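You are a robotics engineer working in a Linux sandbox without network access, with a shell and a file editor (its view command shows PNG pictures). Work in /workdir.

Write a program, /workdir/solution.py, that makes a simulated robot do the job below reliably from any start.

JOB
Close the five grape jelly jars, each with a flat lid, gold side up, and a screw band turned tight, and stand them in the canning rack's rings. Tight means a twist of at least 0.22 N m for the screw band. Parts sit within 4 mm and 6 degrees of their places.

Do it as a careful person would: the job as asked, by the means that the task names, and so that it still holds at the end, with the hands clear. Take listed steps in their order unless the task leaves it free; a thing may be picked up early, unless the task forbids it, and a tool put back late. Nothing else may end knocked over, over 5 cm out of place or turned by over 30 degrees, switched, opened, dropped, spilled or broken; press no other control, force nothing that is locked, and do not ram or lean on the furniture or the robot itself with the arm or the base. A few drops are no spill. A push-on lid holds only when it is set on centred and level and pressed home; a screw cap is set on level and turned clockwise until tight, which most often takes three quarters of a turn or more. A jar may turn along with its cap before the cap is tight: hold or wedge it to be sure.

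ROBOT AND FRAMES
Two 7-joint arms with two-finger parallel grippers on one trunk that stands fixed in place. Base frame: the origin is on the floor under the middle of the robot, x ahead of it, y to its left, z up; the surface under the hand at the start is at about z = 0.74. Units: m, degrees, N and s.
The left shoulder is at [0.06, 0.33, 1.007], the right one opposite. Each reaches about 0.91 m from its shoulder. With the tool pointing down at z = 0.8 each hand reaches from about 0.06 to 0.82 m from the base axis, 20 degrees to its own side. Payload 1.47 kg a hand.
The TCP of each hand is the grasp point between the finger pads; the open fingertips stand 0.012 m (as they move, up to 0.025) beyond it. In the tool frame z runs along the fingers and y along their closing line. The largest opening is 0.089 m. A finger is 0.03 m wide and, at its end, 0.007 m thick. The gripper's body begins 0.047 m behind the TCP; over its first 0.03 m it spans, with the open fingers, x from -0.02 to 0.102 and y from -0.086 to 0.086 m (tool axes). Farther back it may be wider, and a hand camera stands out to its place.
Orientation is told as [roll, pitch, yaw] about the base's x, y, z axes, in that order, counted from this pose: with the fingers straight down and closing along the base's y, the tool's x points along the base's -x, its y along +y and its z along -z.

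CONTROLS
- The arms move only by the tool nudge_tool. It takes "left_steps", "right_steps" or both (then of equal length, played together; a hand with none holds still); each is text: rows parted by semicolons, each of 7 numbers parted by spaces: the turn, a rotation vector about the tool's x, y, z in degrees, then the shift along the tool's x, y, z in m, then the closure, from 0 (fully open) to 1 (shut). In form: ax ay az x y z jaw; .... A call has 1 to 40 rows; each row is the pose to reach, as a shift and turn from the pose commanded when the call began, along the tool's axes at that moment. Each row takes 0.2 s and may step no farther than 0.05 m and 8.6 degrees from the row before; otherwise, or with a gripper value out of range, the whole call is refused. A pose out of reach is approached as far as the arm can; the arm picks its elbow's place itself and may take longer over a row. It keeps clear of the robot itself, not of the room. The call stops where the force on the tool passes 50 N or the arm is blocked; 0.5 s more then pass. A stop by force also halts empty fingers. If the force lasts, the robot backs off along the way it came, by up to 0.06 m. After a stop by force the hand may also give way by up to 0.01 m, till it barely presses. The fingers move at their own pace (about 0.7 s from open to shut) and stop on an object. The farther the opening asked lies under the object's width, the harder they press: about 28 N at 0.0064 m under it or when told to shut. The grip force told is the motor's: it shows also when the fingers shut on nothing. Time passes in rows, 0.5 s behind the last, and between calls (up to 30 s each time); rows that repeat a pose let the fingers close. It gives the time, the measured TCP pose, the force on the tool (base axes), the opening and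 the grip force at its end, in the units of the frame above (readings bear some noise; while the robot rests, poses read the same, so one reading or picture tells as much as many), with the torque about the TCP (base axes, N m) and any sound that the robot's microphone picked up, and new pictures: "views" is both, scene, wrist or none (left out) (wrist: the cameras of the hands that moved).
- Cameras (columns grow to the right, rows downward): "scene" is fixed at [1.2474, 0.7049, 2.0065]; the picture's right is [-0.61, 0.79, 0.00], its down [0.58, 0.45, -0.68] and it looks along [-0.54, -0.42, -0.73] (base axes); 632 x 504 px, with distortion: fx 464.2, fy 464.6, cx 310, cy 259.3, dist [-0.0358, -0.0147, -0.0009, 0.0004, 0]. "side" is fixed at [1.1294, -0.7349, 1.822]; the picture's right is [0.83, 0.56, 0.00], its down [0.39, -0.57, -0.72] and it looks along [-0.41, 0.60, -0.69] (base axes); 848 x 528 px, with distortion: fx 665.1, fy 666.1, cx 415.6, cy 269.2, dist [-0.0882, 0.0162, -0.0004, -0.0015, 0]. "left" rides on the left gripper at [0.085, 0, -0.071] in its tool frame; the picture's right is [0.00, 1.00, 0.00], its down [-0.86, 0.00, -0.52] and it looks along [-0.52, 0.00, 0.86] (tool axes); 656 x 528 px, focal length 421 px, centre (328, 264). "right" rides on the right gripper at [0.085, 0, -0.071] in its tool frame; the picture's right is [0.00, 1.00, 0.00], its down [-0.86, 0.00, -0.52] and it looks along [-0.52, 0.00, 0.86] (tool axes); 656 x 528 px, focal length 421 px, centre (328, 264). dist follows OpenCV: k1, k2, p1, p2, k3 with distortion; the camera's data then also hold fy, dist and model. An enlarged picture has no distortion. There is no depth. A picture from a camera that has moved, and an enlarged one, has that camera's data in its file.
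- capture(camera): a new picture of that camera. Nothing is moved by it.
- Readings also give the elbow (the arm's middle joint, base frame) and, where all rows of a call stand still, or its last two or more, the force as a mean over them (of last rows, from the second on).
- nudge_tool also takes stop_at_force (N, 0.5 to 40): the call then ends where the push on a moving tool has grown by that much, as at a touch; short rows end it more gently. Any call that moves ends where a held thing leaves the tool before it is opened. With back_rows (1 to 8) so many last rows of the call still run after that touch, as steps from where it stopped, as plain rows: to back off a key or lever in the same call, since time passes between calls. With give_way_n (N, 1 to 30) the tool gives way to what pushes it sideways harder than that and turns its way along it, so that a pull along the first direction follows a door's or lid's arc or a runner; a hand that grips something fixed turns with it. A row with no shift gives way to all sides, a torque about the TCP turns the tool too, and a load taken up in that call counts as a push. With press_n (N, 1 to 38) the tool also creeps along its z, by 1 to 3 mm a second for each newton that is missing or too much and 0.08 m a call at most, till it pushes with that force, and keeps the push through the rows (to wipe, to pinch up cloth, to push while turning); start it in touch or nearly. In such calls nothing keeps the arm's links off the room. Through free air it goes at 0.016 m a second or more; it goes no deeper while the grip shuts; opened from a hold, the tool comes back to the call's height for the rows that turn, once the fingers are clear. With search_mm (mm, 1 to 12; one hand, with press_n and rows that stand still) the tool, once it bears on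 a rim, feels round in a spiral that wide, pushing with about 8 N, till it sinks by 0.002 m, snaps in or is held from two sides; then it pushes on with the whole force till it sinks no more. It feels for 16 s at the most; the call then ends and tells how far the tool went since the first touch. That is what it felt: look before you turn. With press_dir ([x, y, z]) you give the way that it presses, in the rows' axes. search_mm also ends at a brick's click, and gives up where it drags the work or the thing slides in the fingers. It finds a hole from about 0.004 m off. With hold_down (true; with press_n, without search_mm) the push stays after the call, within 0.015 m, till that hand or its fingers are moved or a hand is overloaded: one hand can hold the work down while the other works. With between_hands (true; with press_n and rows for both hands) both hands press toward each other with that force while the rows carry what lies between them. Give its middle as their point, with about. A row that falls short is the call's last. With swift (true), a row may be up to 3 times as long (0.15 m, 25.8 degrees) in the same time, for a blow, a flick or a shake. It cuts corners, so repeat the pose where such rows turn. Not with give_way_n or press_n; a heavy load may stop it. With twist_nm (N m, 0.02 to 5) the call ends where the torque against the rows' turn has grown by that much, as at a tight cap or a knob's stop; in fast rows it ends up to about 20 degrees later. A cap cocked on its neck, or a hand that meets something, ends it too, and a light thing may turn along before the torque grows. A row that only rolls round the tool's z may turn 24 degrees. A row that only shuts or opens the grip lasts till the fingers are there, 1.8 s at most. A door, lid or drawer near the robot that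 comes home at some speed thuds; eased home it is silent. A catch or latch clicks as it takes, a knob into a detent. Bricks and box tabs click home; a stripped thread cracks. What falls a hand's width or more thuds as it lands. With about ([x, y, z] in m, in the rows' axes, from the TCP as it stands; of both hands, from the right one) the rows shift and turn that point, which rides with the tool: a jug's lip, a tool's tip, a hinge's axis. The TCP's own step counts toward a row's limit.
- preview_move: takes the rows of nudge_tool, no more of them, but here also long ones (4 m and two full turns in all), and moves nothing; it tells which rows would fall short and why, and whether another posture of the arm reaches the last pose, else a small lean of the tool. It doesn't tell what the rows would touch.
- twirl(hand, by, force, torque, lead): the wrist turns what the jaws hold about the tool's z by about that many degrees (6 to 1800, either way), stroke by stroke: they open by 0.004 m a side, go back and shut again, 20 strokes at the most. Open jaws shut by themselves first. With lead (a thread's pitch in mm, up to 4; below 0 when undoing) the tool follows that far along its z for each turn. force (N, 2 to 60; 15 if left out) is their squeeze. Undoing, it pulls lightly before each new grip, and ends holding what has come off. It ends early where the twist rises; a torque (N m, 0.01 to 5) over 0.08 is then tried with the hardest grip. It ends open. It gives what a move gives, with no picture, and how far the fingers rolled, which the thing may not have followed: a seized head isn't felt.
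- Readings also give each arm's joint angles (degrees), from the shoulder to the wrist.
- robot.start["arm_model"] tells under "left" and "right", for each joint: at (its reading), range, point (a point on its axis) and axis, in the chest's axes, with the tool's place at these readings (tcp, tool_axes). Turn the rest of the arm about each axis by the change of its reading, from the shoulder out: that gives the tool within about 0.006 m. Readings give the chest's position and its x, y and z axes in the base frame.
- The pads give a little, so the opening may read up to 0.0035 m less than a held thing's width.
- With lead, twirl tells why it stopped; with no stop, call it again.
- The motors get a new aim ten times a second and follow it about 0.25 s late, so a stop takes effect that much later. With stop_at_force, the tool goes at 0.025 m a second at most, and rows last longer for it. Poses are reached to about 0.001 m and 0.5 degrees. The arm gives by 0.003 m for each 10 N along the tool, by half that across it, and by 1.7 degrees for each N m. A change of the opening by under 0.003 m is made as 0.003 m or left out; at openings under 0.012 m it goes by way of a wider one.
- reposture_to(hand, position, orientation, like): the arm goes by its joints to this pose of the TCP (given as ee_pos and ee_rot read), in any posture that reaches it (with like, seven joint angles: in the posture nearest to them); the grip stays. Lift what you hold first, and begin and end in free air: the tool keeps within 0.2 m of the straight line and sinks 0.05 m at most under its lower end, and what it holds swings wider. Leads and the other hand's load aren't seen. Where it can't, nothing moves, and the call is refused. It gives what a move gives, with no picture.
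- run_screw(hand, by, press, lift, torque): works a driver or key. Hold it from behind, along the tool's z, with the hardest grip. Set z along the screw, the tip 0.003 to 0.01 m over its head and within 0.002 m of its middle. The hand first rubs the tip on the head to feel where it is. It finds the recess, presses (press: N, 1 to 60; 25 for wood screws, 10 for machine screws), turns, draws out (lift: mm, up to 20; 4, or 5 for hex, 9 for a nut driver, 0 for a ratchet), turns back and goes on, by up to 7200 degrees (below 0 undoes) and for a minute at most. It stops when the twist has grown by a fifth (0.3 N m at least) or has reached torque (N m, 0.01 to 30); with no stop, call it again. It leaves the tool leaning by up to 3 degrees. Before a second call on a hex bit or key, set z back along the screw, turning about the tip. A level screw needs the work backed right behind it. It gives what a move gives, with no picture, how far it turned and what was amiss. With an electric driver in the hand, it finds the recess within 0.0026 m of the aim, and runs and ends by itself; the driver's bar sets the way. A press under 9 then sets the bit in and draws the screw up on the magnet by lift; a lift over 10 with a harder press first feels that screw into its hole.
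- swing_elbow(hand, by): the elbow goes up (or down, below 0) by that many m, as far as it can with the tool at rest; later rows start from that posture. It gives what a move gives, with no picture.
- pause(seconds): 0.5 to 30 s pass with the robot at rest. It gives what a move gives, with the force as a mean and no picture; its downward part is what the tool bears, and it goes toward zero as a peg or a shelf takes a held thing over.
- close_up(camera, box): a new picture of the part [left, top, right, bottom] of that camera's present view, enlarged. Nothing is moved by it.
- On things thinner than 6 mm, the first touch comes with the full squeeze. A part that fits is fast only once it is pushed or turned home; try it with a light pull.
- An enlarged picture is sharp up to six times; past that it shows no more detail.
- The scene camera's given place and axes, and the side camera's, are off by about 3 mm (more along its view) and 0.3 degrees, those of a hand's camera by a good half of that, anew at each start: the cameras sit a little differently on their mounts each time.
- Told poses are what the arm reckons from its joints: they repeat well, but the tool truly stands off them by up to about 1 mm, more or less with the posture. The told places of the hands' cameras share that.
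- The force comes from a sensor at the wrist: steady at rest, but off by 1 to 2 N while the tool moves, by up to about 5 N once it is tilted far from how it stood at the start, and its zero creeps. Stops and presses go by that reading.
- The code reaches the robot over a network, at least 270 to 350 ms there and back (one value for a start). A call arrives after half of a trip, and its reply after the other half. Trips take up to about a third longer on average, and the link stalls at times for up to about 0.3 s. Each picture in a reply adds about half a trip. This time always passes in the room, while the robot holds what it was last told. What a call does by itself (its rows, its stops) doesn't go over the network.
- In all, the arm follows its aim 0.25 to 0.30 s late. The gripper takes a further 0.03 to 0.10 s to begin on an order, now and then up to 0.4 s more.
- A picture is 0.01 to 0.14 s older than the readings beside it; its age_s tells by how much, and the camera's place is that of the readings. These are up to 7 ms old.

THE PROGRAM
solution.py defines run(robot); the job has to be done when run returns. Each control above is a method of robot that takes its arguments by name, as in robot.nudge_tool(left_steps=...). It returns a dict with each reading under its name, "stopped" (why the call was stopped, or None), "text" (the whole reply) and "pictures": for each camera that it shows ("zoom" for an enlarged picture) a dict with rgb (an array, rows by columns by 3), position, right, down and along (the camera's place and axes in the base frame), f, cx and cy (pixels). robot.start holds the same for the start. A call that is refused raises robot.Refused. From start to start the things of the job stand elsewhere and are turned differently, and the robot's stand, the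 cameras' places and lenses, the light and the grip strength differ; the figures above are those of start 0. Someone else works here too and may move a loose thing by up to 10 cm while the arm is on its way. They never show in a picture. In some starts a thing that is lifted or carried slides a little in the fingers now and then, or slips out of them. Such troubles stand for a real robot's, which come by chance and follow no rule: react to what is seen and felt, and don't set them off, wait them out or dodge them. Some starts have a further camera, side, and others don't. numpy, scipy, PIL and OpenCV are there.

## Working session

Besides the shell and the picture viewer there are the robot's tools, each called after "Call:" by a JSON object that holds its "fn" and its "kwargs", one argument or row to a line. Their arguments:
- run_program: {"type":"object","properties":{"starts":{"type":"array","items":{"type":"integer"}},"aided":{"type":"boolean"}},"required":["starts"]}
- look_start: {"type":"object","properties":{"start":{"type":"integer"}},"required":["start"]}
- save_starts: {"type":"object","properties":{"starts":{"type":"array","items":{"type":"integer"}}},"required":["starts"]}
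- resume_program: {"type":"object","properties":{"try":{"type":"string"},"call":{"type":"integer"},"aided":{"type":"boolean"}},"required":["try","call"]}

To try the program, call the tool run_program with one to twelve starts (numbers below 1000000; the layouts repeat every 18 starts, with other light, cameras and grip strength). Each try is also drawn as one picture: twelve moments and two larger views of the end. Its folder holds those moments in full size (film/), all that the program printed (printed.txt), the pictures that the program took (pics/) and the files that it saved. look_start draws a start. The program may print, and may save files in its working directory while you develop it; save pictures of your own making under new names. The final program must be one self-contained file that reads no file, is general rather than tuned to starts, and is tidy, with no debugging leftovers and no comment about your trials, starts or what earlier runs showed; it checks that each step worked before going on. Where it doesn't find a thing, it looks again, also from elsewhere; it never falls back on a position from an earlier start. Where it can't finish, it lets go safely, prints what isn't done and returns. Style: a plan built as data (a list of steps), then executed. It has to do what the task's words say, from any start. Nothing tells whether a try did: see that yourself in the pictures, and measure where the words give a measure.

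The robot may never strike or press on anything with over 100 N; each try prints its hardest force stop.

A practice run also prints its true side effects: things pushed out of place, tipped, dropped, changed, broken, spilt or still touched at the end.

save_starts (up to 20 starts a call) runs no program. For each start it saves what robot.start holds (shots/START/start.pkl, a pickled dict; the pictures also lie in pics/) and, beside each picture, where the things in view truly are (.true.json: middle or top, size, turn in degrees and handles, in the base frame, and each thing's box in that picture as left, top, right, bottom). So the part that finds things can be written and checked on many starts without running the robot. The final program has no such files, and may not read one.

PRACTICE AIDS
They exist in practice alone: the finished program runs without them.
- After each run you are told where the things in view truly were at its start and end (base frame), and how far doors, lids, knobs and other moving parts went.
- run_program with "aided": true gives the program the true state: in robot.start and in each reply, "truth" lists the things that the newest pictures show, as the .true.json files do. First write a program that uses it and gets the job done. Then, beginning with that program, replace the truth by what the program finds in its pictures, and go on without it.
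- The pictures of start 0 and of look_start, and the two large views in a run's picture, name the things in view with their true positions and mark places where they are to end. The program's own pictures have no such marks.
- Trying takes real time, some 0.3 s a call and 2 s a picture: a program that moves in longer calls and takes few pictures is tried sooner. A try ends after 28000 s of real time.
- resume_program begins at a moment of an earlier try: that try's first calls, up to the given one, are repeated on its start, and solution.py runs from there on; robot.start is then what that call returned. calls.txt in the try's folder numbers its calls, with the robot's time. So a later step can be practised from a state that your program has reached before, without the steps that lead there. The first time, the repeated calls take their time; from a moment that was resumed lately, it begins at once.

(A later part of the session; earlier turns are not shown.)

```bash
cd /workdir && cat e4.py; cat runs/009_start0/solution.py | sed -n '/^def run/,$p'; cat runs/009_start0/printed.txt | cut -c1-260 | head -90
```

```text
def run(robot):
    g=Rig(robot); h='right'
    g.upd(robot.pause(seconds=0.5),h); g.jaw[h]=1
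    W=np.array([0.48,0.1392,0.74])
    def tr():
        print('   ',[(x['name'][:5],x['centre'],x['yaw'],x['tilt']) for x in g.truth if np.linalg.norm(np.array(x['centre'][:2])-W[:2])<.04])
    g.grip(h,0.08)
    g.go(h,(W+[0,0,0.2],None),([0.45,-0.1,0.98],ori(20),0))
    hd=12; R=ori(hd,83); d=R[:,2]
    H=W+[0,0,0.055]-0.008*d
    S=H-0.08*d+[0,-0.08,0.15]
    g.repose(h,S,R,[26,40,35,135,-150,80,150])
    g.go(h,(H-0.08*d,R),views='wrist')
    g.go(h,(H,R),stop_at_force=10,views='wrist')
    g.grip(h,0,views='wrist'); tr()
    h='left'
    g.go(h,(W+[0.02,0.1,0.24],ori(hd)),(W+[0,0,0.2],ori(hd)),views='wrist')
    z=0.837+0.011
    g.go(h,(np.r_[W[:2],z],ori(hd),0.12),views='both')
    g.verbose=False
    done=False
    for k in range(6):
        p,_=g.pose(h)
        g.grip(h,0.076)
        g.go(h,(np.r_[W[:2],z],ori(hd+52)),turn=15)
        g.grip(h,0)
        print('grip',g.last['left_wrist_force'],g.last['left_torque'],g.last['left_width'],g.last['left_joint angles'])
        a=hd+52
        while a>hd-50:
            da=26 if z>0.837+0.011-0.0047 else 6.5
            a-=da; z-=da/360*0.006
            r=g.go(h,(np.r_[W[:2],z],ori(a)),turn=7,views='wrist' if da>10 else 'none',tag='turn')
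            print(round(a),g.last['left_ee_rot'][2],g.last['left_ee_pos'],'L',g.last['left_wrist_force'],g.last['left_torque'][2],'R',g.last['right_torque'][2],[(x['yaw'],x['centre'][2]) for x in r.get('truth',[]) if np.linalg.norm(np.array(x['centre'][:2])-W[:2])<.04],r.get('heard'))
            if abs(g.last['left_torque'][2])>0.9 or r['stopped']: done=True;break
        if done: break
    g.upd(robot.capture(camera='right'));tr()
def run(robot):
    g=Rig(robot); h='right'
    g.upd(robot.pause(seconds=0.5),h); g.jaw[h]=1
    W=np.array([0.48,0.1392,0.74])
    def tr():
        print('   ',[(x['name'][:5],x['centre'],x['yaw'],x['tilt']) for x in g.truth if np.linalg.norm(np.array(x['centre'][:2])-W[:2])<.04])
    g.grip(h,0.08)
    g.go(h,(W+[0,0,0.2],None),([0.45,-0.1,0.98],ori(20),0))
    hd=12; R=ori(hd,83); d=R[:,2]
    H=W+[0,0,0.055]-0.008*d
    S=H-0.08*d+[0,-0.08,0.15]
    g.repose(h,S,R,[26,40,35,135,-150,80,150])
    g.go(h,(H-0.08*d,R),views='wrist')
    g.go(h,(H,R),stop_at_force=10,views='wrist')
    g.grip(h,0,views='wrist'); tr()
    h='left'
    g.go(h,(W+[0.02,0.1,0.24],ori(hd)),(W+[0,0,0.2],ori(hd)),views='wrist')
    z=0.837+0.011
    g.go(h,(np.r_[W[:2],z],ori(hd),0.12),views='both')
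    g.verbose=False
    done=False
    for k in range(6):
        p,_=g.pose(h)
        g.grip(h,0.076)
        g.go(h,(np.r_[W[:2],z],ori(hd+52)),turn=15)
        g.grip(h,0)
        print('grip',g.last['left_wrist_force'],g.last['left_torque'],g.last['left_width'],g.last['left_joint angles'])
        a=hd+52
        while a>hd-50:
            da=26 if z>0.837+0.011-0.0047 else 6.5
            a-=da; z-=da/360*0.006
            r=g.go(h,(np.r_[W[:2],z],ori(a)),turn=7,views='wrist' if da>10 else 'none',tag='turn')
            print(round(a),g.last['left_ee_rot'][2],g.last['left_ee_pos'],'L',g.last['left_wrist_force'],g.last['left_torque'][2],'R',g.last['right_torque'][2],[(x['yaw'],x['centre'][2]) for x in r.get('truth',[]) if np.linalg.norm(np.array(x['centre'][:2])-W[:2])<.04],r.get('heard'))
            if abs(g.last['left_torque'][2])>0.9 or r['stopped']: done=True;break
        if done: break
    g.upd(robot.capture(camera='right'));tr()
 right t 81.2 [0.4795, 0.1392, 0.8499] [-0.1, 0.1, -150.2] [0.2, 0.0, 0.0] [0.02, -0.01, -0.04] 0.0656 27.6 [37.7, 38.3, 14.0, 83.6, -9.9, 59.3, 24.1] {}
grip right t 82.5 [0.48, 0.1386, 0.8499] [0.4, 0.1, -150.2] [0.0, -0.2, -0.1] [0.02, 0.01, 0.0] 0.0797 0.1 [38.0, 38.3, 13.7, 83.5, -10.3, 59.4, 24.4] {}
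 right t 86.1 [0.4507, -0.1007, 0.9796] [-0.2, -0.4, -159.7] [-0.5, -0.2, 0.0] [0.02, -0.07, -0.01] 0.0883 0.1 [21.6, -3.3, 8.5, 118.5, 0.8, 65.2, 9.5] {}
repose right t 90.0 [0.394, 0.0413, 0.9552] [1.5, 82.9, -166.7] [0.0, -0.2, -0.2] [0.0, -0.01, 0.02] 0.0883 0.0 [38.1, 1.1, 30.9, 146.6, -115.2, 67.3, 150.3] {}
 right t 92.3 [0.3948, 0.1213, 0.8064] [-0.2, 83.1, -168.0] [-0.2, -0.4, 0.1] [0.0, 0.02, 0.04] 0.0883 0.1 [47.1, 40.6, 27.7, 127.0, -124.2, 88.9, 157.2] {}
 right t 96.7 [0.4728, 0.1366, 0.7958] [-0.2, 83.0, -168.0] [-0.3, -0.2, -0.1] [0.0, -0.02, -0.01] 0.0883 0.1 [43.2, 45.4, 22.8, 117.2, -131.9, 81.5, 154.6] {}
grip right t 99.0 [0.4729, 0.1373, 0.7961] [-0.3, 83.1, -168.0] [-0.9, -0.5, 1.0] [-0.06, 0.1, -0.03] 0.0632 27.9 [43.2, 45.4, 22.8, 117.1, -132.0, 81.5, 154.5] {}
    [('grape', [0.48, 0.139, 0.788], 11.0, 0), ('flat ', [0.48, 0.14, 0.836], -88.0, 0), ('screw', [0.48, 0.139, 0.837], -90.0, 0)]
 left t 102.2 [0.48, 0.1389, 0.9398] [-0.2, 0.2, -167.9] [-0.4, 0.1, -0.1] [-0.02, -0.06, 0.02] 0.0888 0.0 [13.1, 0.1, 11.5, 121.5, -0.4, 58.3, 36.9] {}
 left t 104.1 [0.4792, 0.1395, 0.8474] [0.0, -0.3, -167.9] [-0.2, 0.3, -0.4] [-0.03, -0.03, 0.01] 0.078 0.0 [13.3, 8.3, 11.3, 128.4, -2.1, 43.7, 38.0] {}
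grip [-1.9, 2.2, 0.7] [0.0, 0.02, 0.0] 0.0651 [17.3, 8.3, 7.2, 128.1, -1.3, 43.8, 89.4]
38 -142.0 [0.48, 0.1393, 0.8474] L [-1.0, 2.6, -0.2] 0.03 R -0.06 [(11.0, 0.788), (-89.0, 0.836), (-116.0, 0.837)] None
12 -168.1 [0.4799, 0.1394, 0.8469] L [-1.3, 2.8, -0.2] 0.04 R -0.07 [(11.0, 0.788), (-89.0, 0.836), (-142.0, 0.836)] None
-14 166.1 [0.4805, 0.1394, 0.8465] L [-1.9, 3.0, -0.1] 0.05 R -0.04 [(11.0, 0.788), (-89.0, 0.836), (-168.0, 0.836)] None
-40 139.8 [0.4801, 0.1395, 0.8461] L [-1.7, 2.8, -0.2] 0.05 R -0.1 [(11.0, 0.788), (-89.0, 0.836), (166.0, 0.836)] None
grip [-2.5, 1.2, 1.7] [-0.03, -0.21, 0.02] 0.0648 [17.8, 8.3, 6.8, 128.4, -1.7, 43.5, 89.7]
38 -141.9 [0.48, 0.1394, 0.8457] L [-2.2, 2.1, 0.4] 0.03 R -0.02 [(11.0, 0.788), (-89.0, 0.836), (140.0, 0.835)] None
12 -168.1 [0.4799, 0.1394, 0.8452] L [-2.1, 1.7, 0.5] 0.0 R -0.02 [(11.0, 0.788), (-89.0, 0.836), (113.0, 0.835)] None
-14 166.2 [0.4802, 0.1391, 0.8448] L [-1.8, 2.5, 0.0] 0.03 R -0.05 [(11.0, 0.788), (-89.0, 0.836), (88.0, 0.834)] None
-40 139.9 [0.4802, 0.139, 0.8444] L [-1.8, 2.6, -0.4] 0.04 R -0.07 [(11.0, 0.788), (-89.0, 0.836), (61.0, 0.834)] None
grip [-0.2, 0.3, 0.0] [-0.02, -0.01, 0.0] 0.0651 [18.0, 8.5, 6.4, 128.6, -1.2, 43.0, 89.3]
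38 -142.3 [0.4802, 0.1396, 0.8439] L [-1.9, 2.3, 0.1] 0.04 R -0.09 [(11.0, 0.788), (-89.0, 0.836), (35.0, 0.833)] None
12 -167.9 [0.48, 0.1392, 0.8434] L [-0.9, 2.9, 0.1] 0.04 R -0.11 [(11.0, 0.788), (-89.0, 0.836), (9.0, 0.833)] None
-14 166.0 [0.4797, 0.139, 0.8429] L [-0.4, 2.9, 0.3] 0.04 R -0.05 [(11.0, 0.788), (-89.0, 0.836), (-17.0, 0.832)] None
-20 159.6 [0.4796, 0.1394, 0.8428] L [0.0, 1.6, -0.3] -0.02 R -0.02 [(11.0, 0.788), (-89.0, 0.836), (-23.0, 0.832)] None
-27 153.0 [0.4805, 0.1387, 0.8428] L [-0.2, 2.3, -0.8] -0.03 R 0.02 [(11.0, 0.788), (-89.0, 0.836), (-30.0, 0.832)] None
-34 146.5 [0.48, 0.1392, 0.843] L [-0.2, 1.4, -2.2] 0.04 R -0.08 [(11.0, 0.789), (-89.0, 0.836), (-36.0, 0.832)] None
-40 139.8 [0.4802, 0.139, 0.8436] L [-0.2, 1.2, -1.9] 0.04 R -0.05 [(11.0, 0.789), (-89.0, 0.837), (-43.0, 0.833)] None
grip [-1.1, 1.1, -0.5] [-0.08, -0.32, -0.01] 0.0651 [18.2, 8.9, 6.1, 128.3, -0.9, 43.2, 89.2]
58 -122.6 [0.4799, 0.1395, 0.8427] L [-0.6, 2.4, -0.1] 0.03 R -0.05 [(11.0, 0.788), (-89.0, 0.836), (-50.0, 0.832)] None
51 -129.1 [0.4801, 0.1394, 0.8425] L [-1.6, 3.3, 0.5] 0.02 R -0.05 [(11.0, 0.788), (-89.0, 0.836), (-56.0, 0.831)] None
44 -135.3 [0.4802, 0.1392, 0.8426] L [-1.3, 2.7, -0.3] 0.04 R -0.06 [(11.0, 0.788), (-89.0, 0.836), (-63.0, 0.831)] None
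38 -142.1 [0.4802, 0.1391, 0.8425] L [0.3, 3.4, -0.3] 0.03 R -0.08 [(11.0, 0.788), (-89.0, 0.836), (-69.0, 0.831)] None
32 -148.6 [0.4798, 0.1391, 0.8425] L [-0.4, 3.6, -0.2] 0.03 R -0.06 [(11.0, 0.788), (-89.0, 0.836), (-76.0, 0.831)] None
25 -154.9 [0.48, 0.1391, 0.8423] L [-0.9, 3.0, -0.2] 0.04 R -0.08 [(11.0, 0.788), (-89.0, 0.836), (-82.0, 0.831)] None
18 -161.4 [0.4798, 0.1393, 0.8422] L [0.0, 1.3, 0.0] -0.01 R -0.03 [(11.0, 0.788), (-89.0, 0.836), (-89.0, 0.831)] None
12 -167.3 [0.4802, 0.139, 0.8421] L [0.1, 2.6, -0.5] 0.45 R -0.45 [(10.0, 0.788), (-90.0, 0.836), (-94.0, 0.831)] None
6 -174.3 [0.4799, 0.1391, 0.8417] L [-0.3, 1.6, 2.4] 0.66 R -0.65 [(10.0, 0.788), (-90.0, 0.836), (-95.0, 0.831)] None
-1 179.2 [0.4801, 0.1394, 0.8413] L [0.6, 1.3, 0.4] 0.7 R -0.71 [(9.0, 0.788), (-90.0, 0.836), (-96.0, 0.831)] None
-8 172.2 [0.4801, 0.1392, 0.8413] L [-0.2, 1.7, -0.5] 0.5 R -0.5 [(10.0, 0.788), (-90.0, 0.836), (-96.0, 0.831)] None
-14 165.5 [0.4797, 0.139, 0.8413] L [0.2, 2.1, -0.4] 0.31 R -0.32 [(10.0, 0.788), (-90.0, 0.836), (-95.0, 0.831)] None
-20 160.5 [0.4792, 0.1393, 0.8415] L [-1.1, 1.7, -0.4] 0.79 R -0.79 [(9.0, 0.788), (-91.0, 0.836), (-96.0, 0.831)] None
-27 152.5 [0.4808, 0.1387, 0.842] L [-2.2, 0.0, -0.3] 0.68 R -0.71 [(9.0, 0.788), (-90.0, 0.836), (-96.0, 0.831)] None
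-34 146.9 [0.4815, 0.1384, 0.8418] L [2.2, -1.5, 0.0] 0.63 R -0.63 [(9.0, 0.788), (-90.0, 0.836), (-96.0, 0.831)] None
-40 139.3 [0.4785, 0.1402, 0.8413] L [-0.6, -0.6, 2.6] 0.48 R -0.5 [(10.0, 0.788), (-90.0, 0.836), (-96.0, 0.831)] None
grip [-0.8, 2.4, 1.1] [0.16, 0.67, 0.02] 0.0651 [18.6, 9.1, 5.8, 128.4, -0.9, 42.9, 88.7]
58 -121.1 [0.4795, 0.1389, 0.841] L [-1.0, 0.0, -0.4] 0.65 R -0.67 [(9.0, 0.788), (-90.0, 0.836), (-96.0, 0.831)] None
51 -129.5 [0.4798, 0.1392, 0.8407] L [-2.2, -0.2, -0.2] 0.53 R -0.55 [(10.0, 0.788), (-90.0, 0.836), (-96.0, 0.831)] None
44 -135.5 [0.4802, 0.1397, 0.8408] L [-2.2, 1.7, 0.0] 0.42 R -0.42 [(10.0, 0.788), (-90.0, 0.836), (-96.0, 0.831)] None
38 -141.6 [0.4795, 0.1388, 0.8409] L [-2.8, 1.7, 0.5] 0.55 R -0.54 [(9.0, 0.788), (-90.0, 0.836), (-96.0, 0.831)] None
32 -148.4 [0.4816, 0.1399, 0.8406] L [-1.9, 3.0, 1.8] 0.66 R -0.77 [(9.0, 0.788), (-91.0, 0.836), (-96.0, 0.831)] None
25 -155.2 [0.4788, 0.1384, 0.8401] L [-2.6, 2.5, 2.2] 0.48 R -0.52 [(9.0, 0.788), (-90.0, 0.836), (-96.0, 0.831)] None
18 -161.8 [0.4796, 0.1388, 0.84] L [-3.9, 2.1, 1.2] 0.58 R -0.61 [(9.0, 0.788), (-90.0, 0.836), (-96.0, 0.831)] None
12 -167.5 [0.4816, 0.1401, 0.8401] L [1.1, 2.3, -0.5] 0.63 R -0.67 [(9.0, 0.788), (-90.0, 0.836), (-96.0, 0.831)] None
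6 -175.0 [0.4787, 0.1389, 0.8402] L [-1.1, 2.8, 0.4] 0.32 R -0.36 [(10.0, 0.788), (-90.0, 0.836), (-96.0, 0.831)] None
-1 179.5 [0.4806, 0.1388, 0.84] L [0.0, 1.9, -0.6] 0.8 R -0.84 [(9.0, 0.788), (-91.0, 0.836), (-97.0, 0.831)] None
-8 172.1 [0.4804, 0.139, 0.8398] L [0.7, 1.7, -0.2] 0.52 R -0.54 [(9.0, 0.788), (-90.0, 0.836), (-96.0, 0.831)] None
-14 165.6 [0.4797, 0.1394, 0.8396] L [0.9, 0.0, -0.4] 0.51 R -0.54 [(10.0, 0.788), (-90.0, 0.836), (-96.0, 0.831)] None
-20 160.5 [0.4794, 0.1392, 0.8395] L [-1.0, -0.4, -0.5] 0.79 R -0.8 [(9.0, 0.788), (-91.0, 0.836), (-97.0, 0.831)] None
-27 152.8 [0.4797, 0.1395, 0.8398] L [-1.1, 1.9, -0.6] 0.65 R -0.69 [(1.0, 0.788), (-99.0, 0.836), (-104.0, 0.831)] None
-34 146.8 [0.4809, 0.1392, 0.8397] L [-1.0, 3.1, -0.5] 0.8 R -0.83 [(-5.0, 0.788), (-104.0, 0.836), (-110.0, 0.831)] None
-40 139.9 [0.4798, 0.139, 0.8396] L [-1.4, 1.9, -0.7] 0.86 R -0.86 [(-11.0, 0.788), (-111.0, 0.836), (-117.0, 0.831)] None
grip [0.4, 0.2, -0.5] [0.04, 0.09, 0.08] 0.0656 [19.0, 9.0, 5.4, 129.0, -1.2, 42.0, 89.3]
58 -122.0 [0.4796, 0.1385, 0.8389] L [-1.8, -0.8, -0.3] 0.36 R -0.37 [(-10.0, 0.788), (-110.0, 0.836), (-116.0, 0.831)] None
51 -128.0 [0.4811, 0.1404, 0.8389] L [-0.4, 1.8, 0.0] 0.74 R -0.75 [(-11.0, 0.788), (-111.0, 0.836), (-117.0, 0.831)] None
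44 -136.1 [0.4794, 0.1385, 0.8386] L [-1.2, 1.0, -0.8] 0.62 R -0.64 [(-11.0, 0.788), (-111.0, 0.836), (-117.0, 0.831)] None
38 -141.4 [0.4803, 0.1395, 0.839] L [0.5, 2.7, -1.5] 0.8 R -0.88 [(-11.0, 0.788), (-111.0, 0.836), (-118.0, 0.831)] None
32 -149.2 [0.4787, 0.1379, 0.8388] L [-2.2, 0.6, -1.1] 0.6 R -0.63 [(-11.0, 0.788), (-111.0, 0.836), (-117.0, 0.831)] None
25 -155.0 [0.4807, 0.1398, 0.8389] L [-1.4, 0.6, -0.5] 0.5 R -0.51 [(-11.0, 0.788), (-111.0, 0.836), (-117.0, 0.831)] None
18 -161.0 [0.4819, 0.1401, 0.8395] L [2.3, 1.9, -0.4] 0.61 R -0.64 [(-11.0, 0.789), (-111.0, 0.836), (-117.0, 0.831)] None
12 -167.9 [0.4795, 0.1385, 0.8392] L [0.5, 2.3, 1.0] 0.9 R -0.96 [(-12.0, 0.788), (-112.0, 0.836), (-118.0, 0.831)] None
6 -175.1 [0.4784, 0.1387, 0.8384] L [-1.2, 0.8, 1.6] 0.59 R -0.65 [(-11.0, 0.788), (-112.0, 0.836), (-118.0, 0.831)] None
-1 178.8 [0.4806, 0.1386, 0.8382] L [-1.1, 0.4, 1.9] 0.44 R -0.48 [(-11.0, 0.788), (-111.0, 0.836), (-117.0, 0.831)] None
-8 173.3 [0.4805, 0.1396, 0.838] L [-0.8, -2.3, 0.2] 0.74 R -0.75 [(-12.0, 0.788), (-112.0, 0.836), (-118.0, 0.831)] None
-14 165.2 [0.4802, 0.1395, 0.8381] L [0.4, -1.2, 0.2] 0.34 R -0.42 [(-11.0, 0.788), (-111.0, 0.836), (-117.0, 0.831)] None
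-20 160.7 [0.4796, 0.1387, 0.8379] L [1.2, -1.1, 1.5] 0.87 R -0.86 [(-13.0, 0.788), (-113.0, 0.836), (-119.0, 0.831)] None
-27 152.0 [0.4792, 0.1387, 0.8374] L [-1.4, -1.6, 0.5] 0.62 R -0.65 [(-13.0, 0.788), (-113.0, 0.836), (-119.0, 0.831)] None
-34 146.3 [0.4806, 0.1393, 0.8373] L [-0.9, -2.3, -0.2] 0.42 R -0.43 [(-12.0, 0.788), (-112.0, 0.836), (-118.0, 0.831)] None
-40 140.5 [0.4794, 0.1391, 0.8372] L [-1.7, -1.8, 0.5] 0.7 R -0.71 [(-13.0, 0.788), (-113.0, 0.836), (-119.0, 0.831)] None
    [('grape', [0.479, 0.14, 0.788], -13.0, 1), ('flat ', [0.479, 0.139, 0.836], -113.0, 1), ('screw', [0.479, 0.139, 0.831], -119.0, 1)]
```

```bash
cd /workdir && cat > ds.py <<'E'
import pickle,numpy as np,cv2
STARTS=[1,4,6,9,13,17]
def load(s): return pickle.load(open(f'/workdir/runs/010_start{s}/data.pkl','rb'))
def sheet(ims,out,cols=3,w=480):
    ims=[cv2.resize(i,(w,int(w*i.shape[0]/i.shape[1])),interpolation=cv2.INTER_AREA) for i in ims]
    h=max(i.shape[0] for i in ims); rows=(len(ims)+cols-1)//cols
    W=np.zeros((rows*h,cols*w,3),np.uint8)
    for j,i in enumerate(ims):
        if i.ndim==2: i=np.dstack([i]*3)
        W[h*(j//cols):h*(j//cols)+i.shape[0],w*(j%cols):w*(j%cols+1)]=i
    cv2.imwrite(out,W[...,::-1])
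E
python3 -c "
from ds import *
d=load(4)
print([p['tag'] for p in d['pics']])
print(d['truth'])
print({k:(v if k!='rgb' else v.shape) for k,v in d['pics'][2]['pic'].items()})
sheet([p['pic']['rgb'] for p in d['pics'] if p['tag'] in('survey','front','rack')][:6],'v/a.png',3,656)
sheet([p['pic']['rgb'] for p in d['pics'] if p['tag'] in('cal','band','lid','jar')],'v/b.png',6,330)
"
```

```text
['survey', 'survey', 'cal', 'cal', 'cal', 'cal', 'cal', 'cal', 'band', 'band', 'band', 'lid_wide', 'lid', 'lid', 'lid', 'survey', 'survey', 'front', 'cal', 'cal', 'cal', 'cal', 'cal', 'cal', 'rack', 'rack', 'jar_wide', 'jar', 'jar', 'jar_wide', 'jar', 'jar', 'jar_wide', 'jar']
[{'name': 'canning rack', 'centre': [0.71, 0.136, 0.771], 'size': [0.249, 0.226, 0.062], 'yaw': -89.0, 'tilt': 0, 'foot_top_z': [0.74, 0.802]}, {'name': 'grape jelly jar', 'centre': [0.635, 0.51, 0.796], 'size': [0.064, 0.064, 0.096], 'yaw': 70.0, 'tilt': 0, 'foot_top_z': [0.748, 0.844]}, {'name': 'flat lid', 'centre': [0.715, -0.05, 0.758], 'size': [0.06, 0.06, 0.004], 'yaw': -88.0, 'tilt': 0, 'foot_top_z': [0.756, 0.76]}, {'name': 'grape jelly jar', 'centre': [0.623, 0.325, 0.796], 'size': [0.064, 0.064, 0.096], 'yaw': 36.0, 'tilt': 0, 'foot_top_z': [0.748, 0.844]}, {'name': 'flat lid', 'centre': [0.718, -0.14, 0.758], 'size': [0.06, 0.06, 0.004], 'yaw': -88.0, 'tilt': 0, 'foot_top_z': [0.756, 0.76]}, {'name': 'grape jelly jar', 'centre': [0.66, 0.42, 0.796], 'size': [0.064, 0.064, 0.096], 'yaw': -90.0, 'tilt': 0, 'foot_top_z': [0.748, 0.844]}, {'name': 'flat lid', 'centre': [0.721, -0.23, 0.758], 'size': [0.06, 0.06, 0.004], 'yaw': -88.0, 'tilt': 0, 'foot_top_z': [0.756, 0.76]}, {'name': 'grape jelly jar', 'centre': [0.801, 0.509, 0.793], 'size': [0.064, 0.064, 0.096], 'yaw': 100.0, 'tilt': 13, 'foot_top_z':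 [0.738, 0.848]}, {'name': 'flat lid', 'centre': [0.798, -0.093, 0.758], 'size': [0.06, 0.06, 0.004], 'yaw': -88.0, 'tilt': 0, 'foot_top_z': [0.756, 0.76]}, {'name': 'grape jelly jar', 'centre': [0.752, 0.352, 0.796], 'size': [0.064, 0.064, 0.096], 'yaw': 57.0, 'tilt': 0, 'foot_top_z': [0.748, 0.844]}, {'name': 'flat lid', 'centre': [0.8, -0.183, 0.758], 'size': [0.06, 0.06, 0.004], 'yaw': -88.0, 'tilt': 0, 'foot_top_z': [0.756, 0.76]}, {'name': 'screw band', 'centre': [0.553, -0.055, 0.757], 'size': [0.066, 0.066, 0.018], 'yaw': -88.0, 'tilt': 0, 'foot_top_z': [0.748, 0.765]}, {'name': 'screw band', 'centre': [0.556, -0.145, 0.757], 'size': [0.066, 0.066, 0.018], 'yaw': -88.0, 'tilt': 0, 'foot_top_z': [0.748, 0.765]}, {'name': 'screw band', 'centre': [0.559, -0.235, 0.757], 'size': [0.066, 0.066, 0.018], 'yaw': -88.0, 'tilt': 0, 'foot_top_z': [0.748, 0.765]}, {'name': 'screw band', 'centre': [0.635, -0.098, 0.757], 'size': [0.066, 0.066, 0.018], 'yaw': -88.0, 'tilt': 0, 'foot_top_z': [0.748, 0.765]}, {'name': 'screw band', 'centre': [0.637, -0.188, 0.757], 'size': [0.066, 0.066, 0.018], 'yaw': -88.0, 'tilt': 0, 'foot_top_z': [0.748, 0.765]}]
{'position': array([ 0.5747, -0.1378,  0.8851]), 'right': array([-0.9671, -0.2543,  0.0069]), 'down': array([-0.2143,  0.8288,  0.517 ]), 'along': array([-0.1373,  0.4986, -0.8559]), 'f': 867.9, 'cx': 333.2, 'cy': 198.0, 'age_s': 0.019, 'rgb': (528, 656, 3)}
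```

View /workdir/v/a.png

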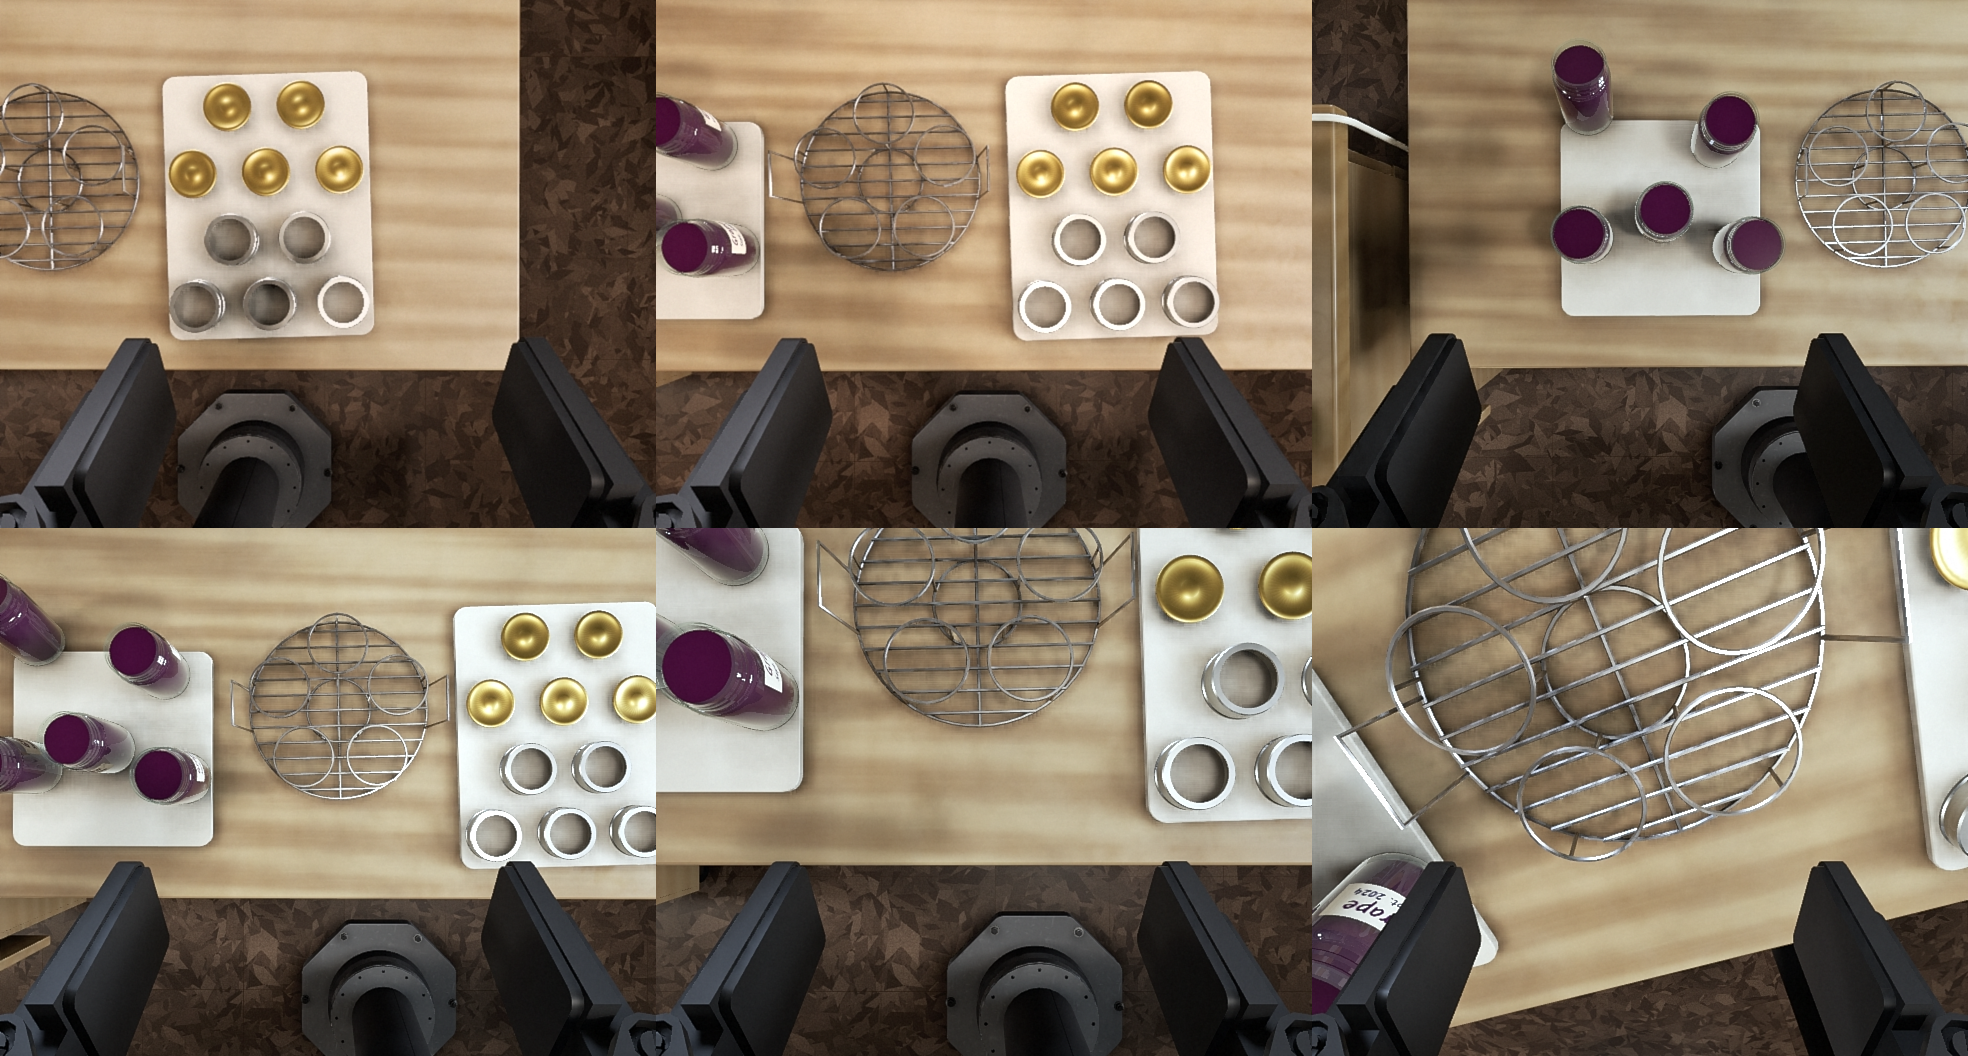

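View /workdir/v/b.png

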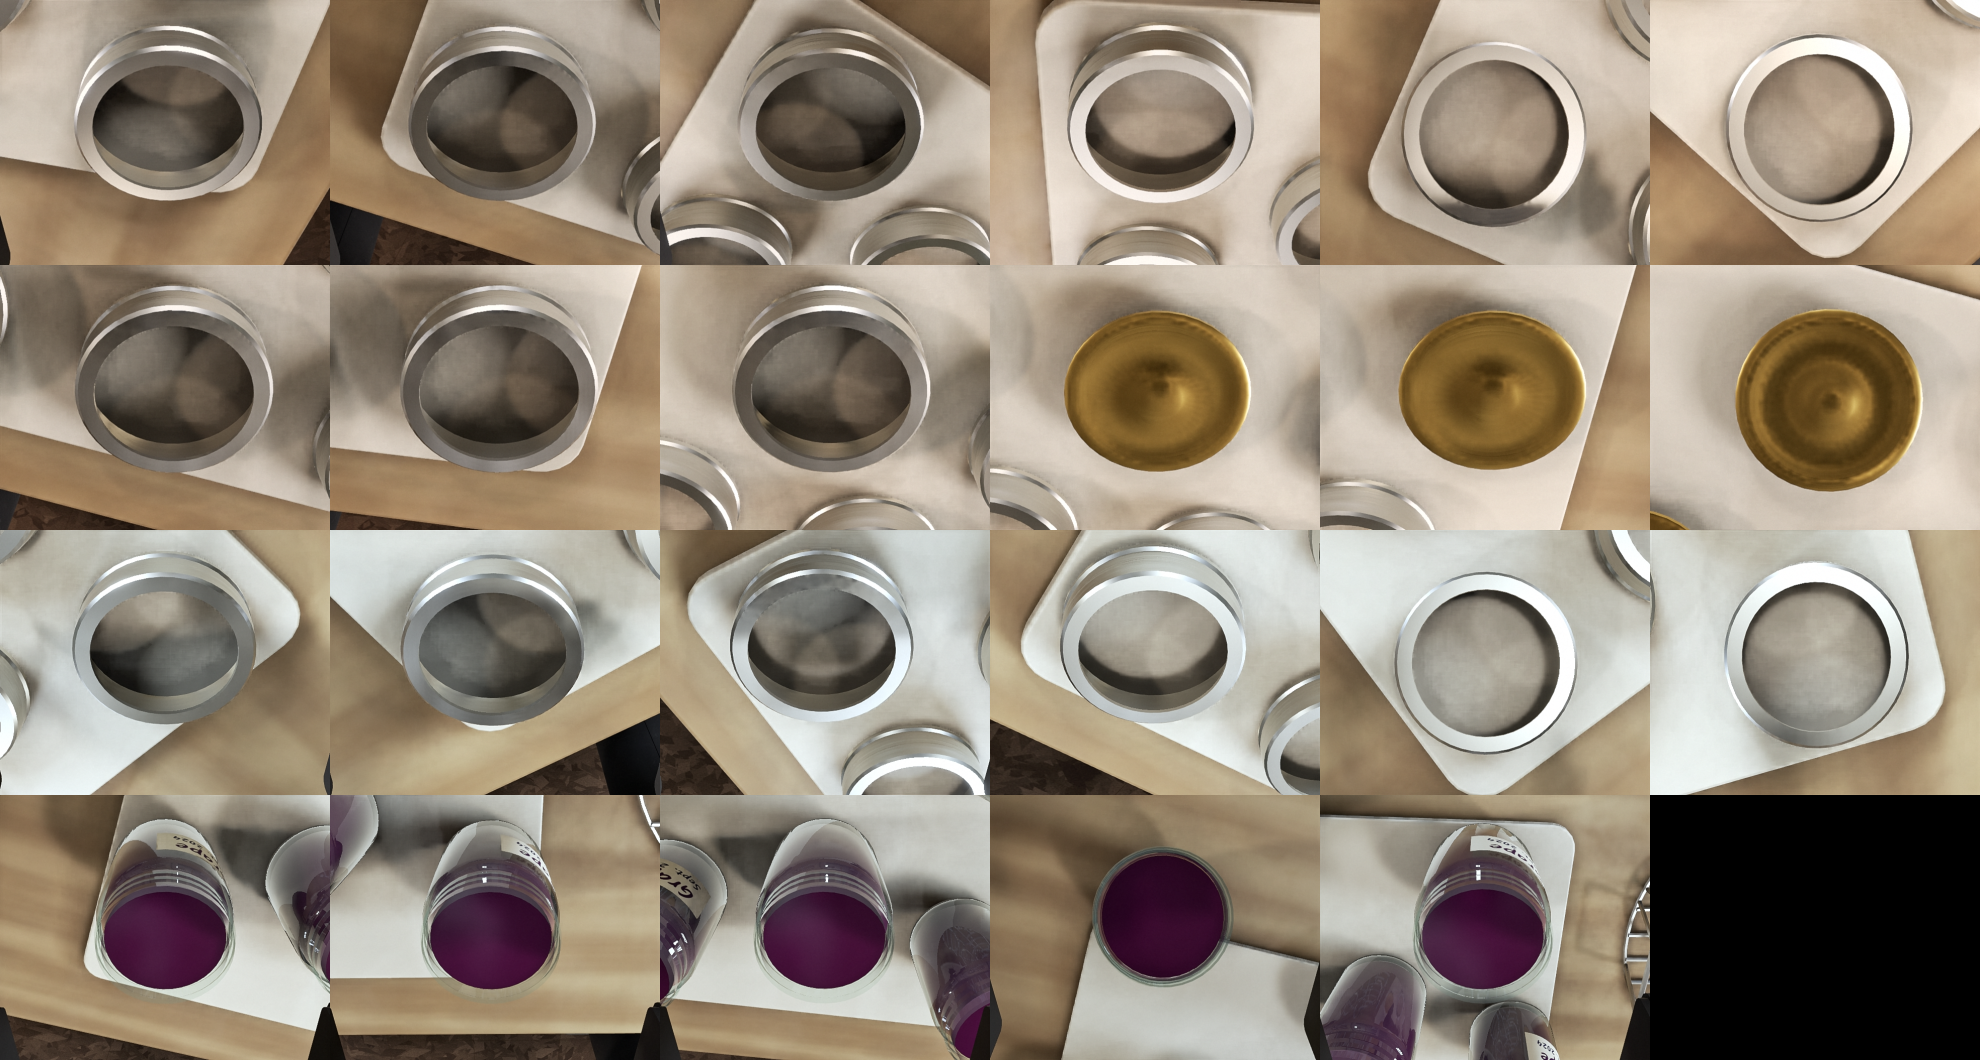

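```bash
cd /workdir && python3 -c "
from ds import *
ims=[]
for s in (1,6,9,13,17):
    d=load(s)
    S=[p['pic']['rgb'] for p in d['pics'] if p['tag'] in('survey','front')]
    ims+=[S[0],S[2],S[3],S[4]]
sheet(ims,'v/a.png',4,490)
"
```

```text
(no output)
```

View /workdir/v/a.png

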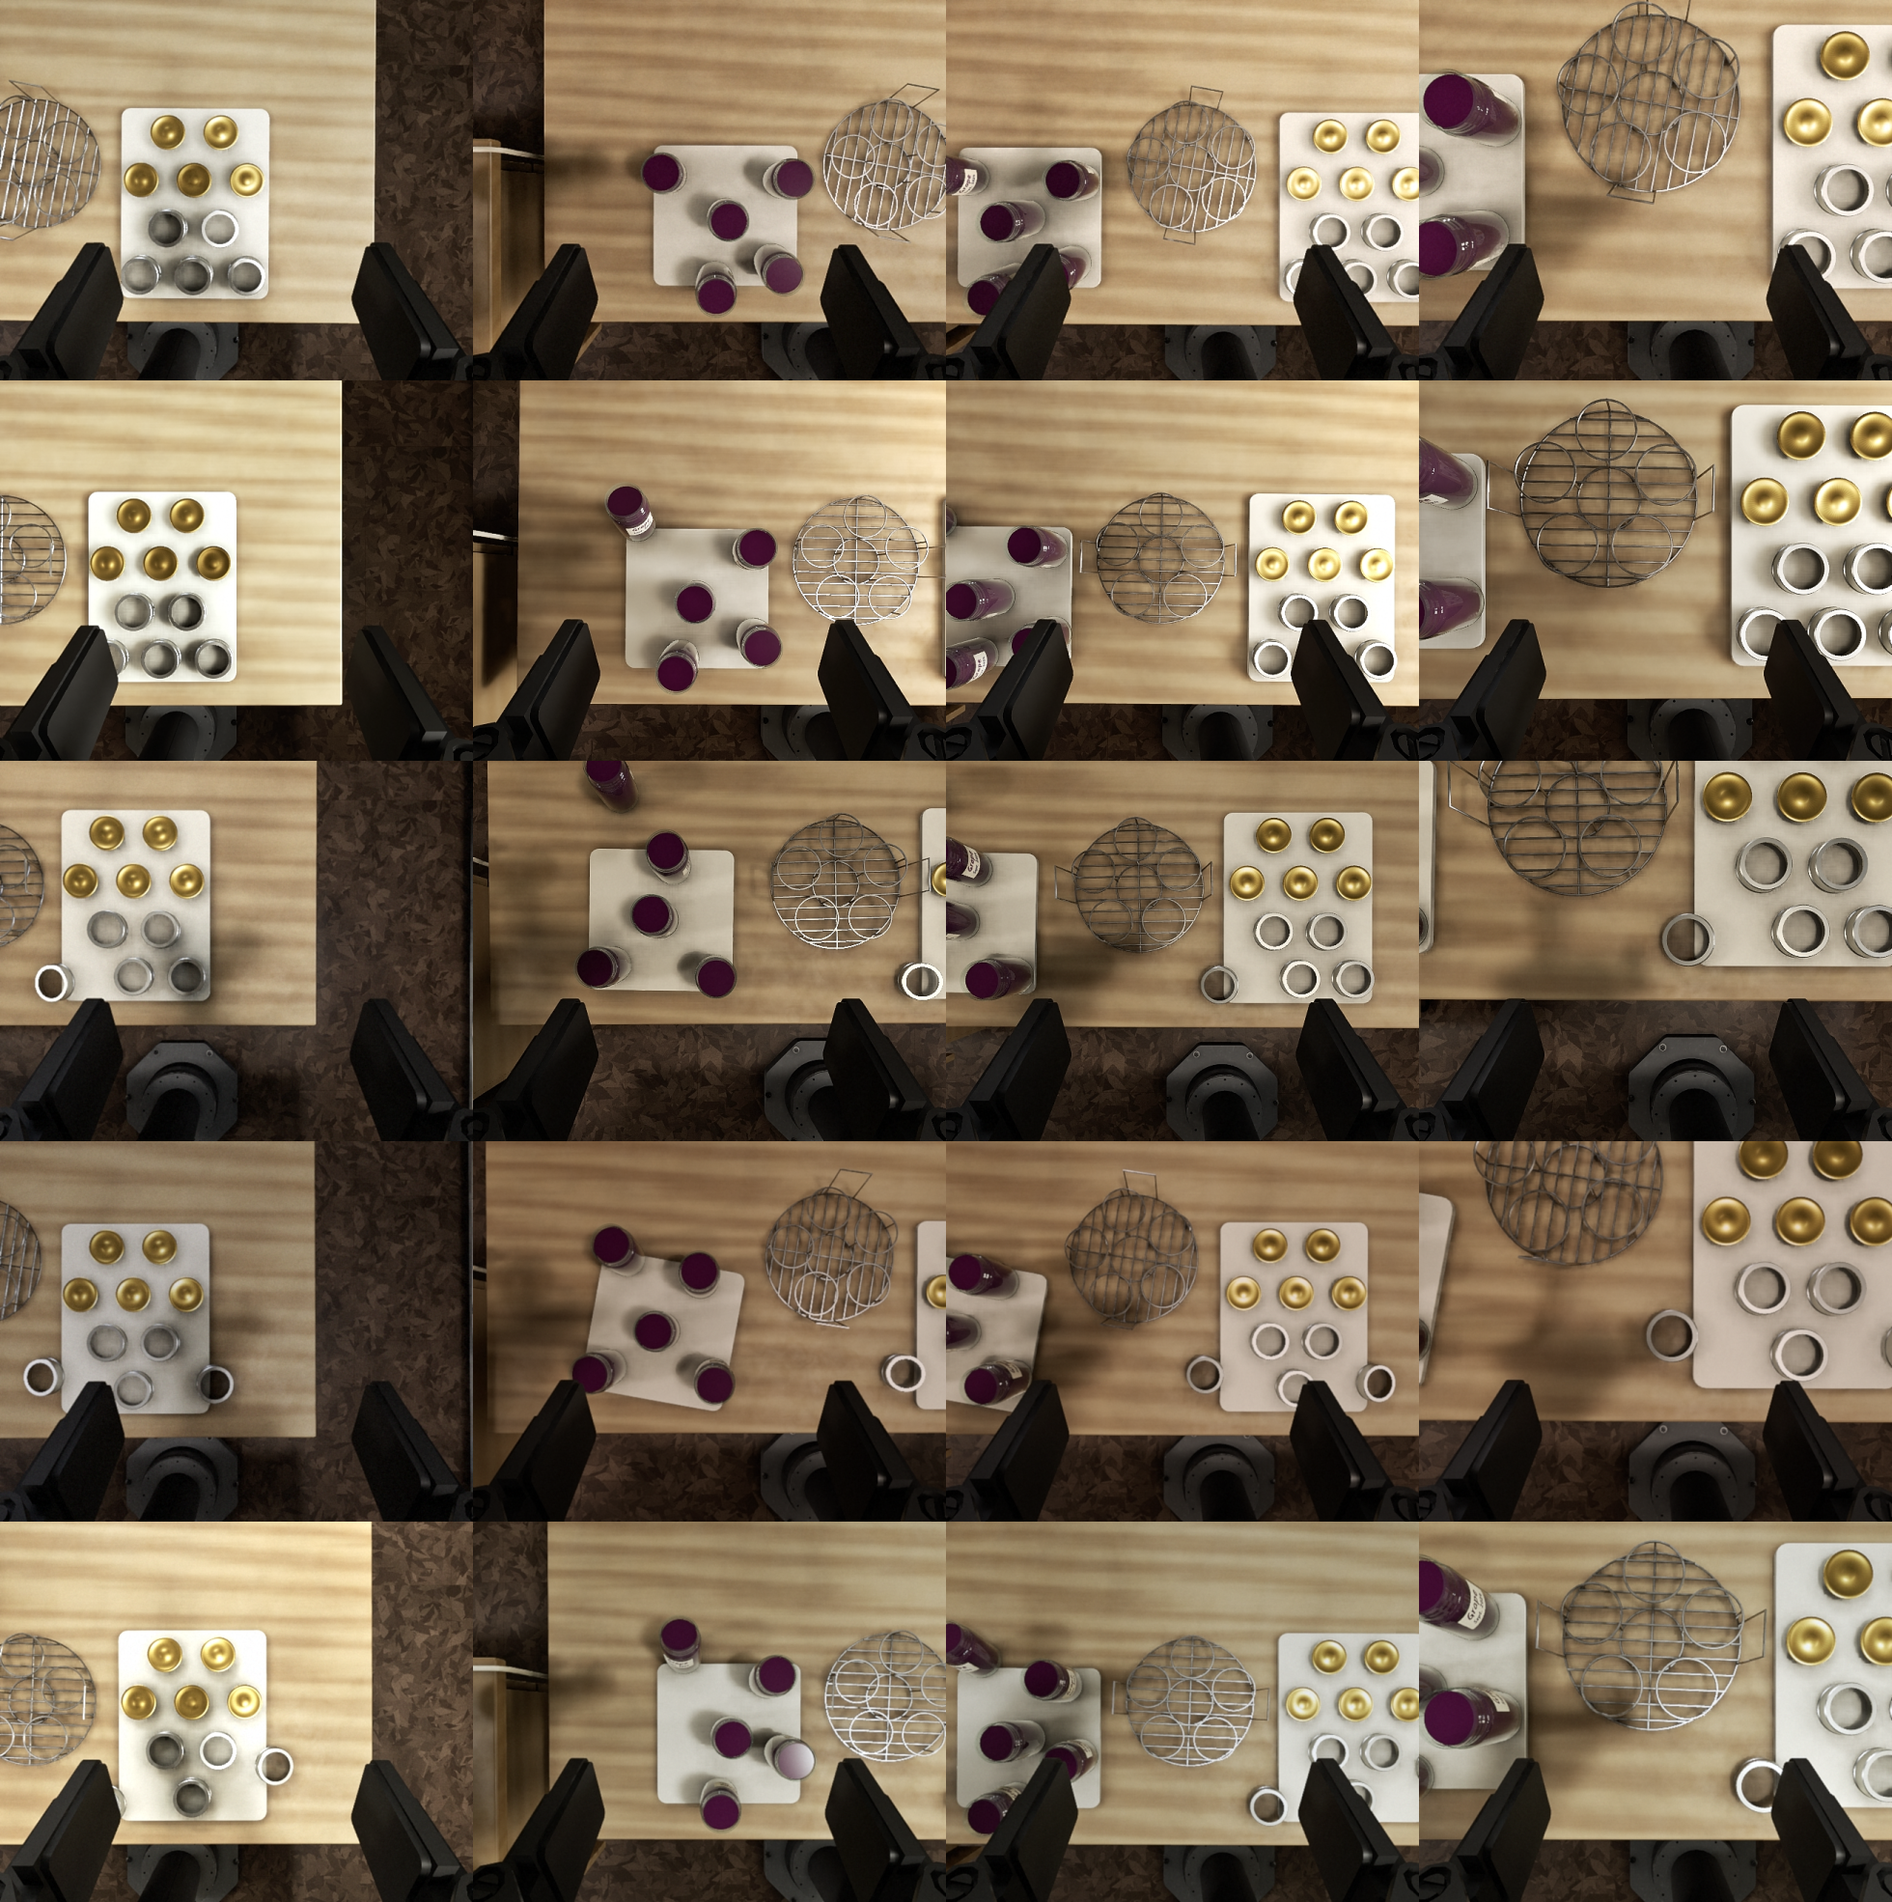

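```bash
cd /workdir && mkdir -p src && cat > t1.py <<'E'
from ds import *
from scipy.optimize import least_squares
from scipy.spatial.transform import Rotation as Rot
from scipy import ndimage as ndi
class View:
    def __init__(s,pic,m=np.zeros(6)):
        s.pic=pic; s.img=pic['rgb'].astype(np.float32)
        A=np.array([pic['right'],pic['down'],pic['along']]); s.A0=Rot.from_matrix(A).as_matrix(); s.o0=np.array(pic['position'])
        s.f=pic['f']; s.c=np.array([pic['cx'],pic['cy']])-0.5; s.mount(m)
    def mount(s,m):
        s.o=s.o0+m[:3]@s.A0; s.A=Rot.from_rotvec(m[3:]).as_matrix()@s.A0
    def project(s,P):
        v=(P-s.o)@s.A.T; return s.c+s.f*v[...,:2]/v[...,2:]
    def sample(s,P,img=None):
        uv=s.project(P).astype(np.float32)
        return cv2.remap(s.img if img is None else img,uv[...,0],uv[...,1],cv2.INTER_LINEAR,borderMode=cv2.BORDER_REPLICATE)
    def hit(s,uv,c,n):
        d=np.c_[(uv-s.c)/s.f,np.ones(len(uv))]@s.A
        return s.o+d*(((c-s.o)@n)/(d@n))[:,None]
def spokes(n,k=120):
    u=np.cross([0,1,0],n);u/=np.linalg.norm(u);v=np.cross(n,u);t=np.arange(k)*2*np.pi/k
    return np.cos(t)[:,None]*u+np.sin(t)[:,None]*v
Z=np.array([0,0,1.])
def polar(v,c,n,r0,r1,k=360,st=0.0001):
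    S=spokes(n,k); rs=np.arange(r0,r1,st)
    return v.sample(c+S[:,None]*rs[None,:,None])
if __name__=='__main__':
    ims=[]
    for s in (4,13):
        d=load(s)
        for p in [p for p in d['pics'] if p['tag']=='cal'][:6]:
            t=p['thing']; c=np.array(t['centre'])+[0,0,0.009]
            ims.append(polar(View(p['pic']),c,Z,0.018,0.040,600).transpose(1,0,2).astype(np.uint8))
    sheet(ims,'v/a.png',3,600)
    d=load(4); P=[p for p in d['pics'] if p['tag']=='cal']; J=[p for p in d['pics'] if p['tag']=='jar']; L=[p for p in d['pics'] if p['tag']=='lid']
    sheet([P[0]['pic']['rgb'],P[4]['pic']['rgb'],L[0]['pic']['rgb'],J[0]['pic']['rgb'],J[3]['pic']['rgb'],L[2]['pic']['rgb']],'v/b.png',3,656)
E
python3 t1.py
```

```text
(no output)
```

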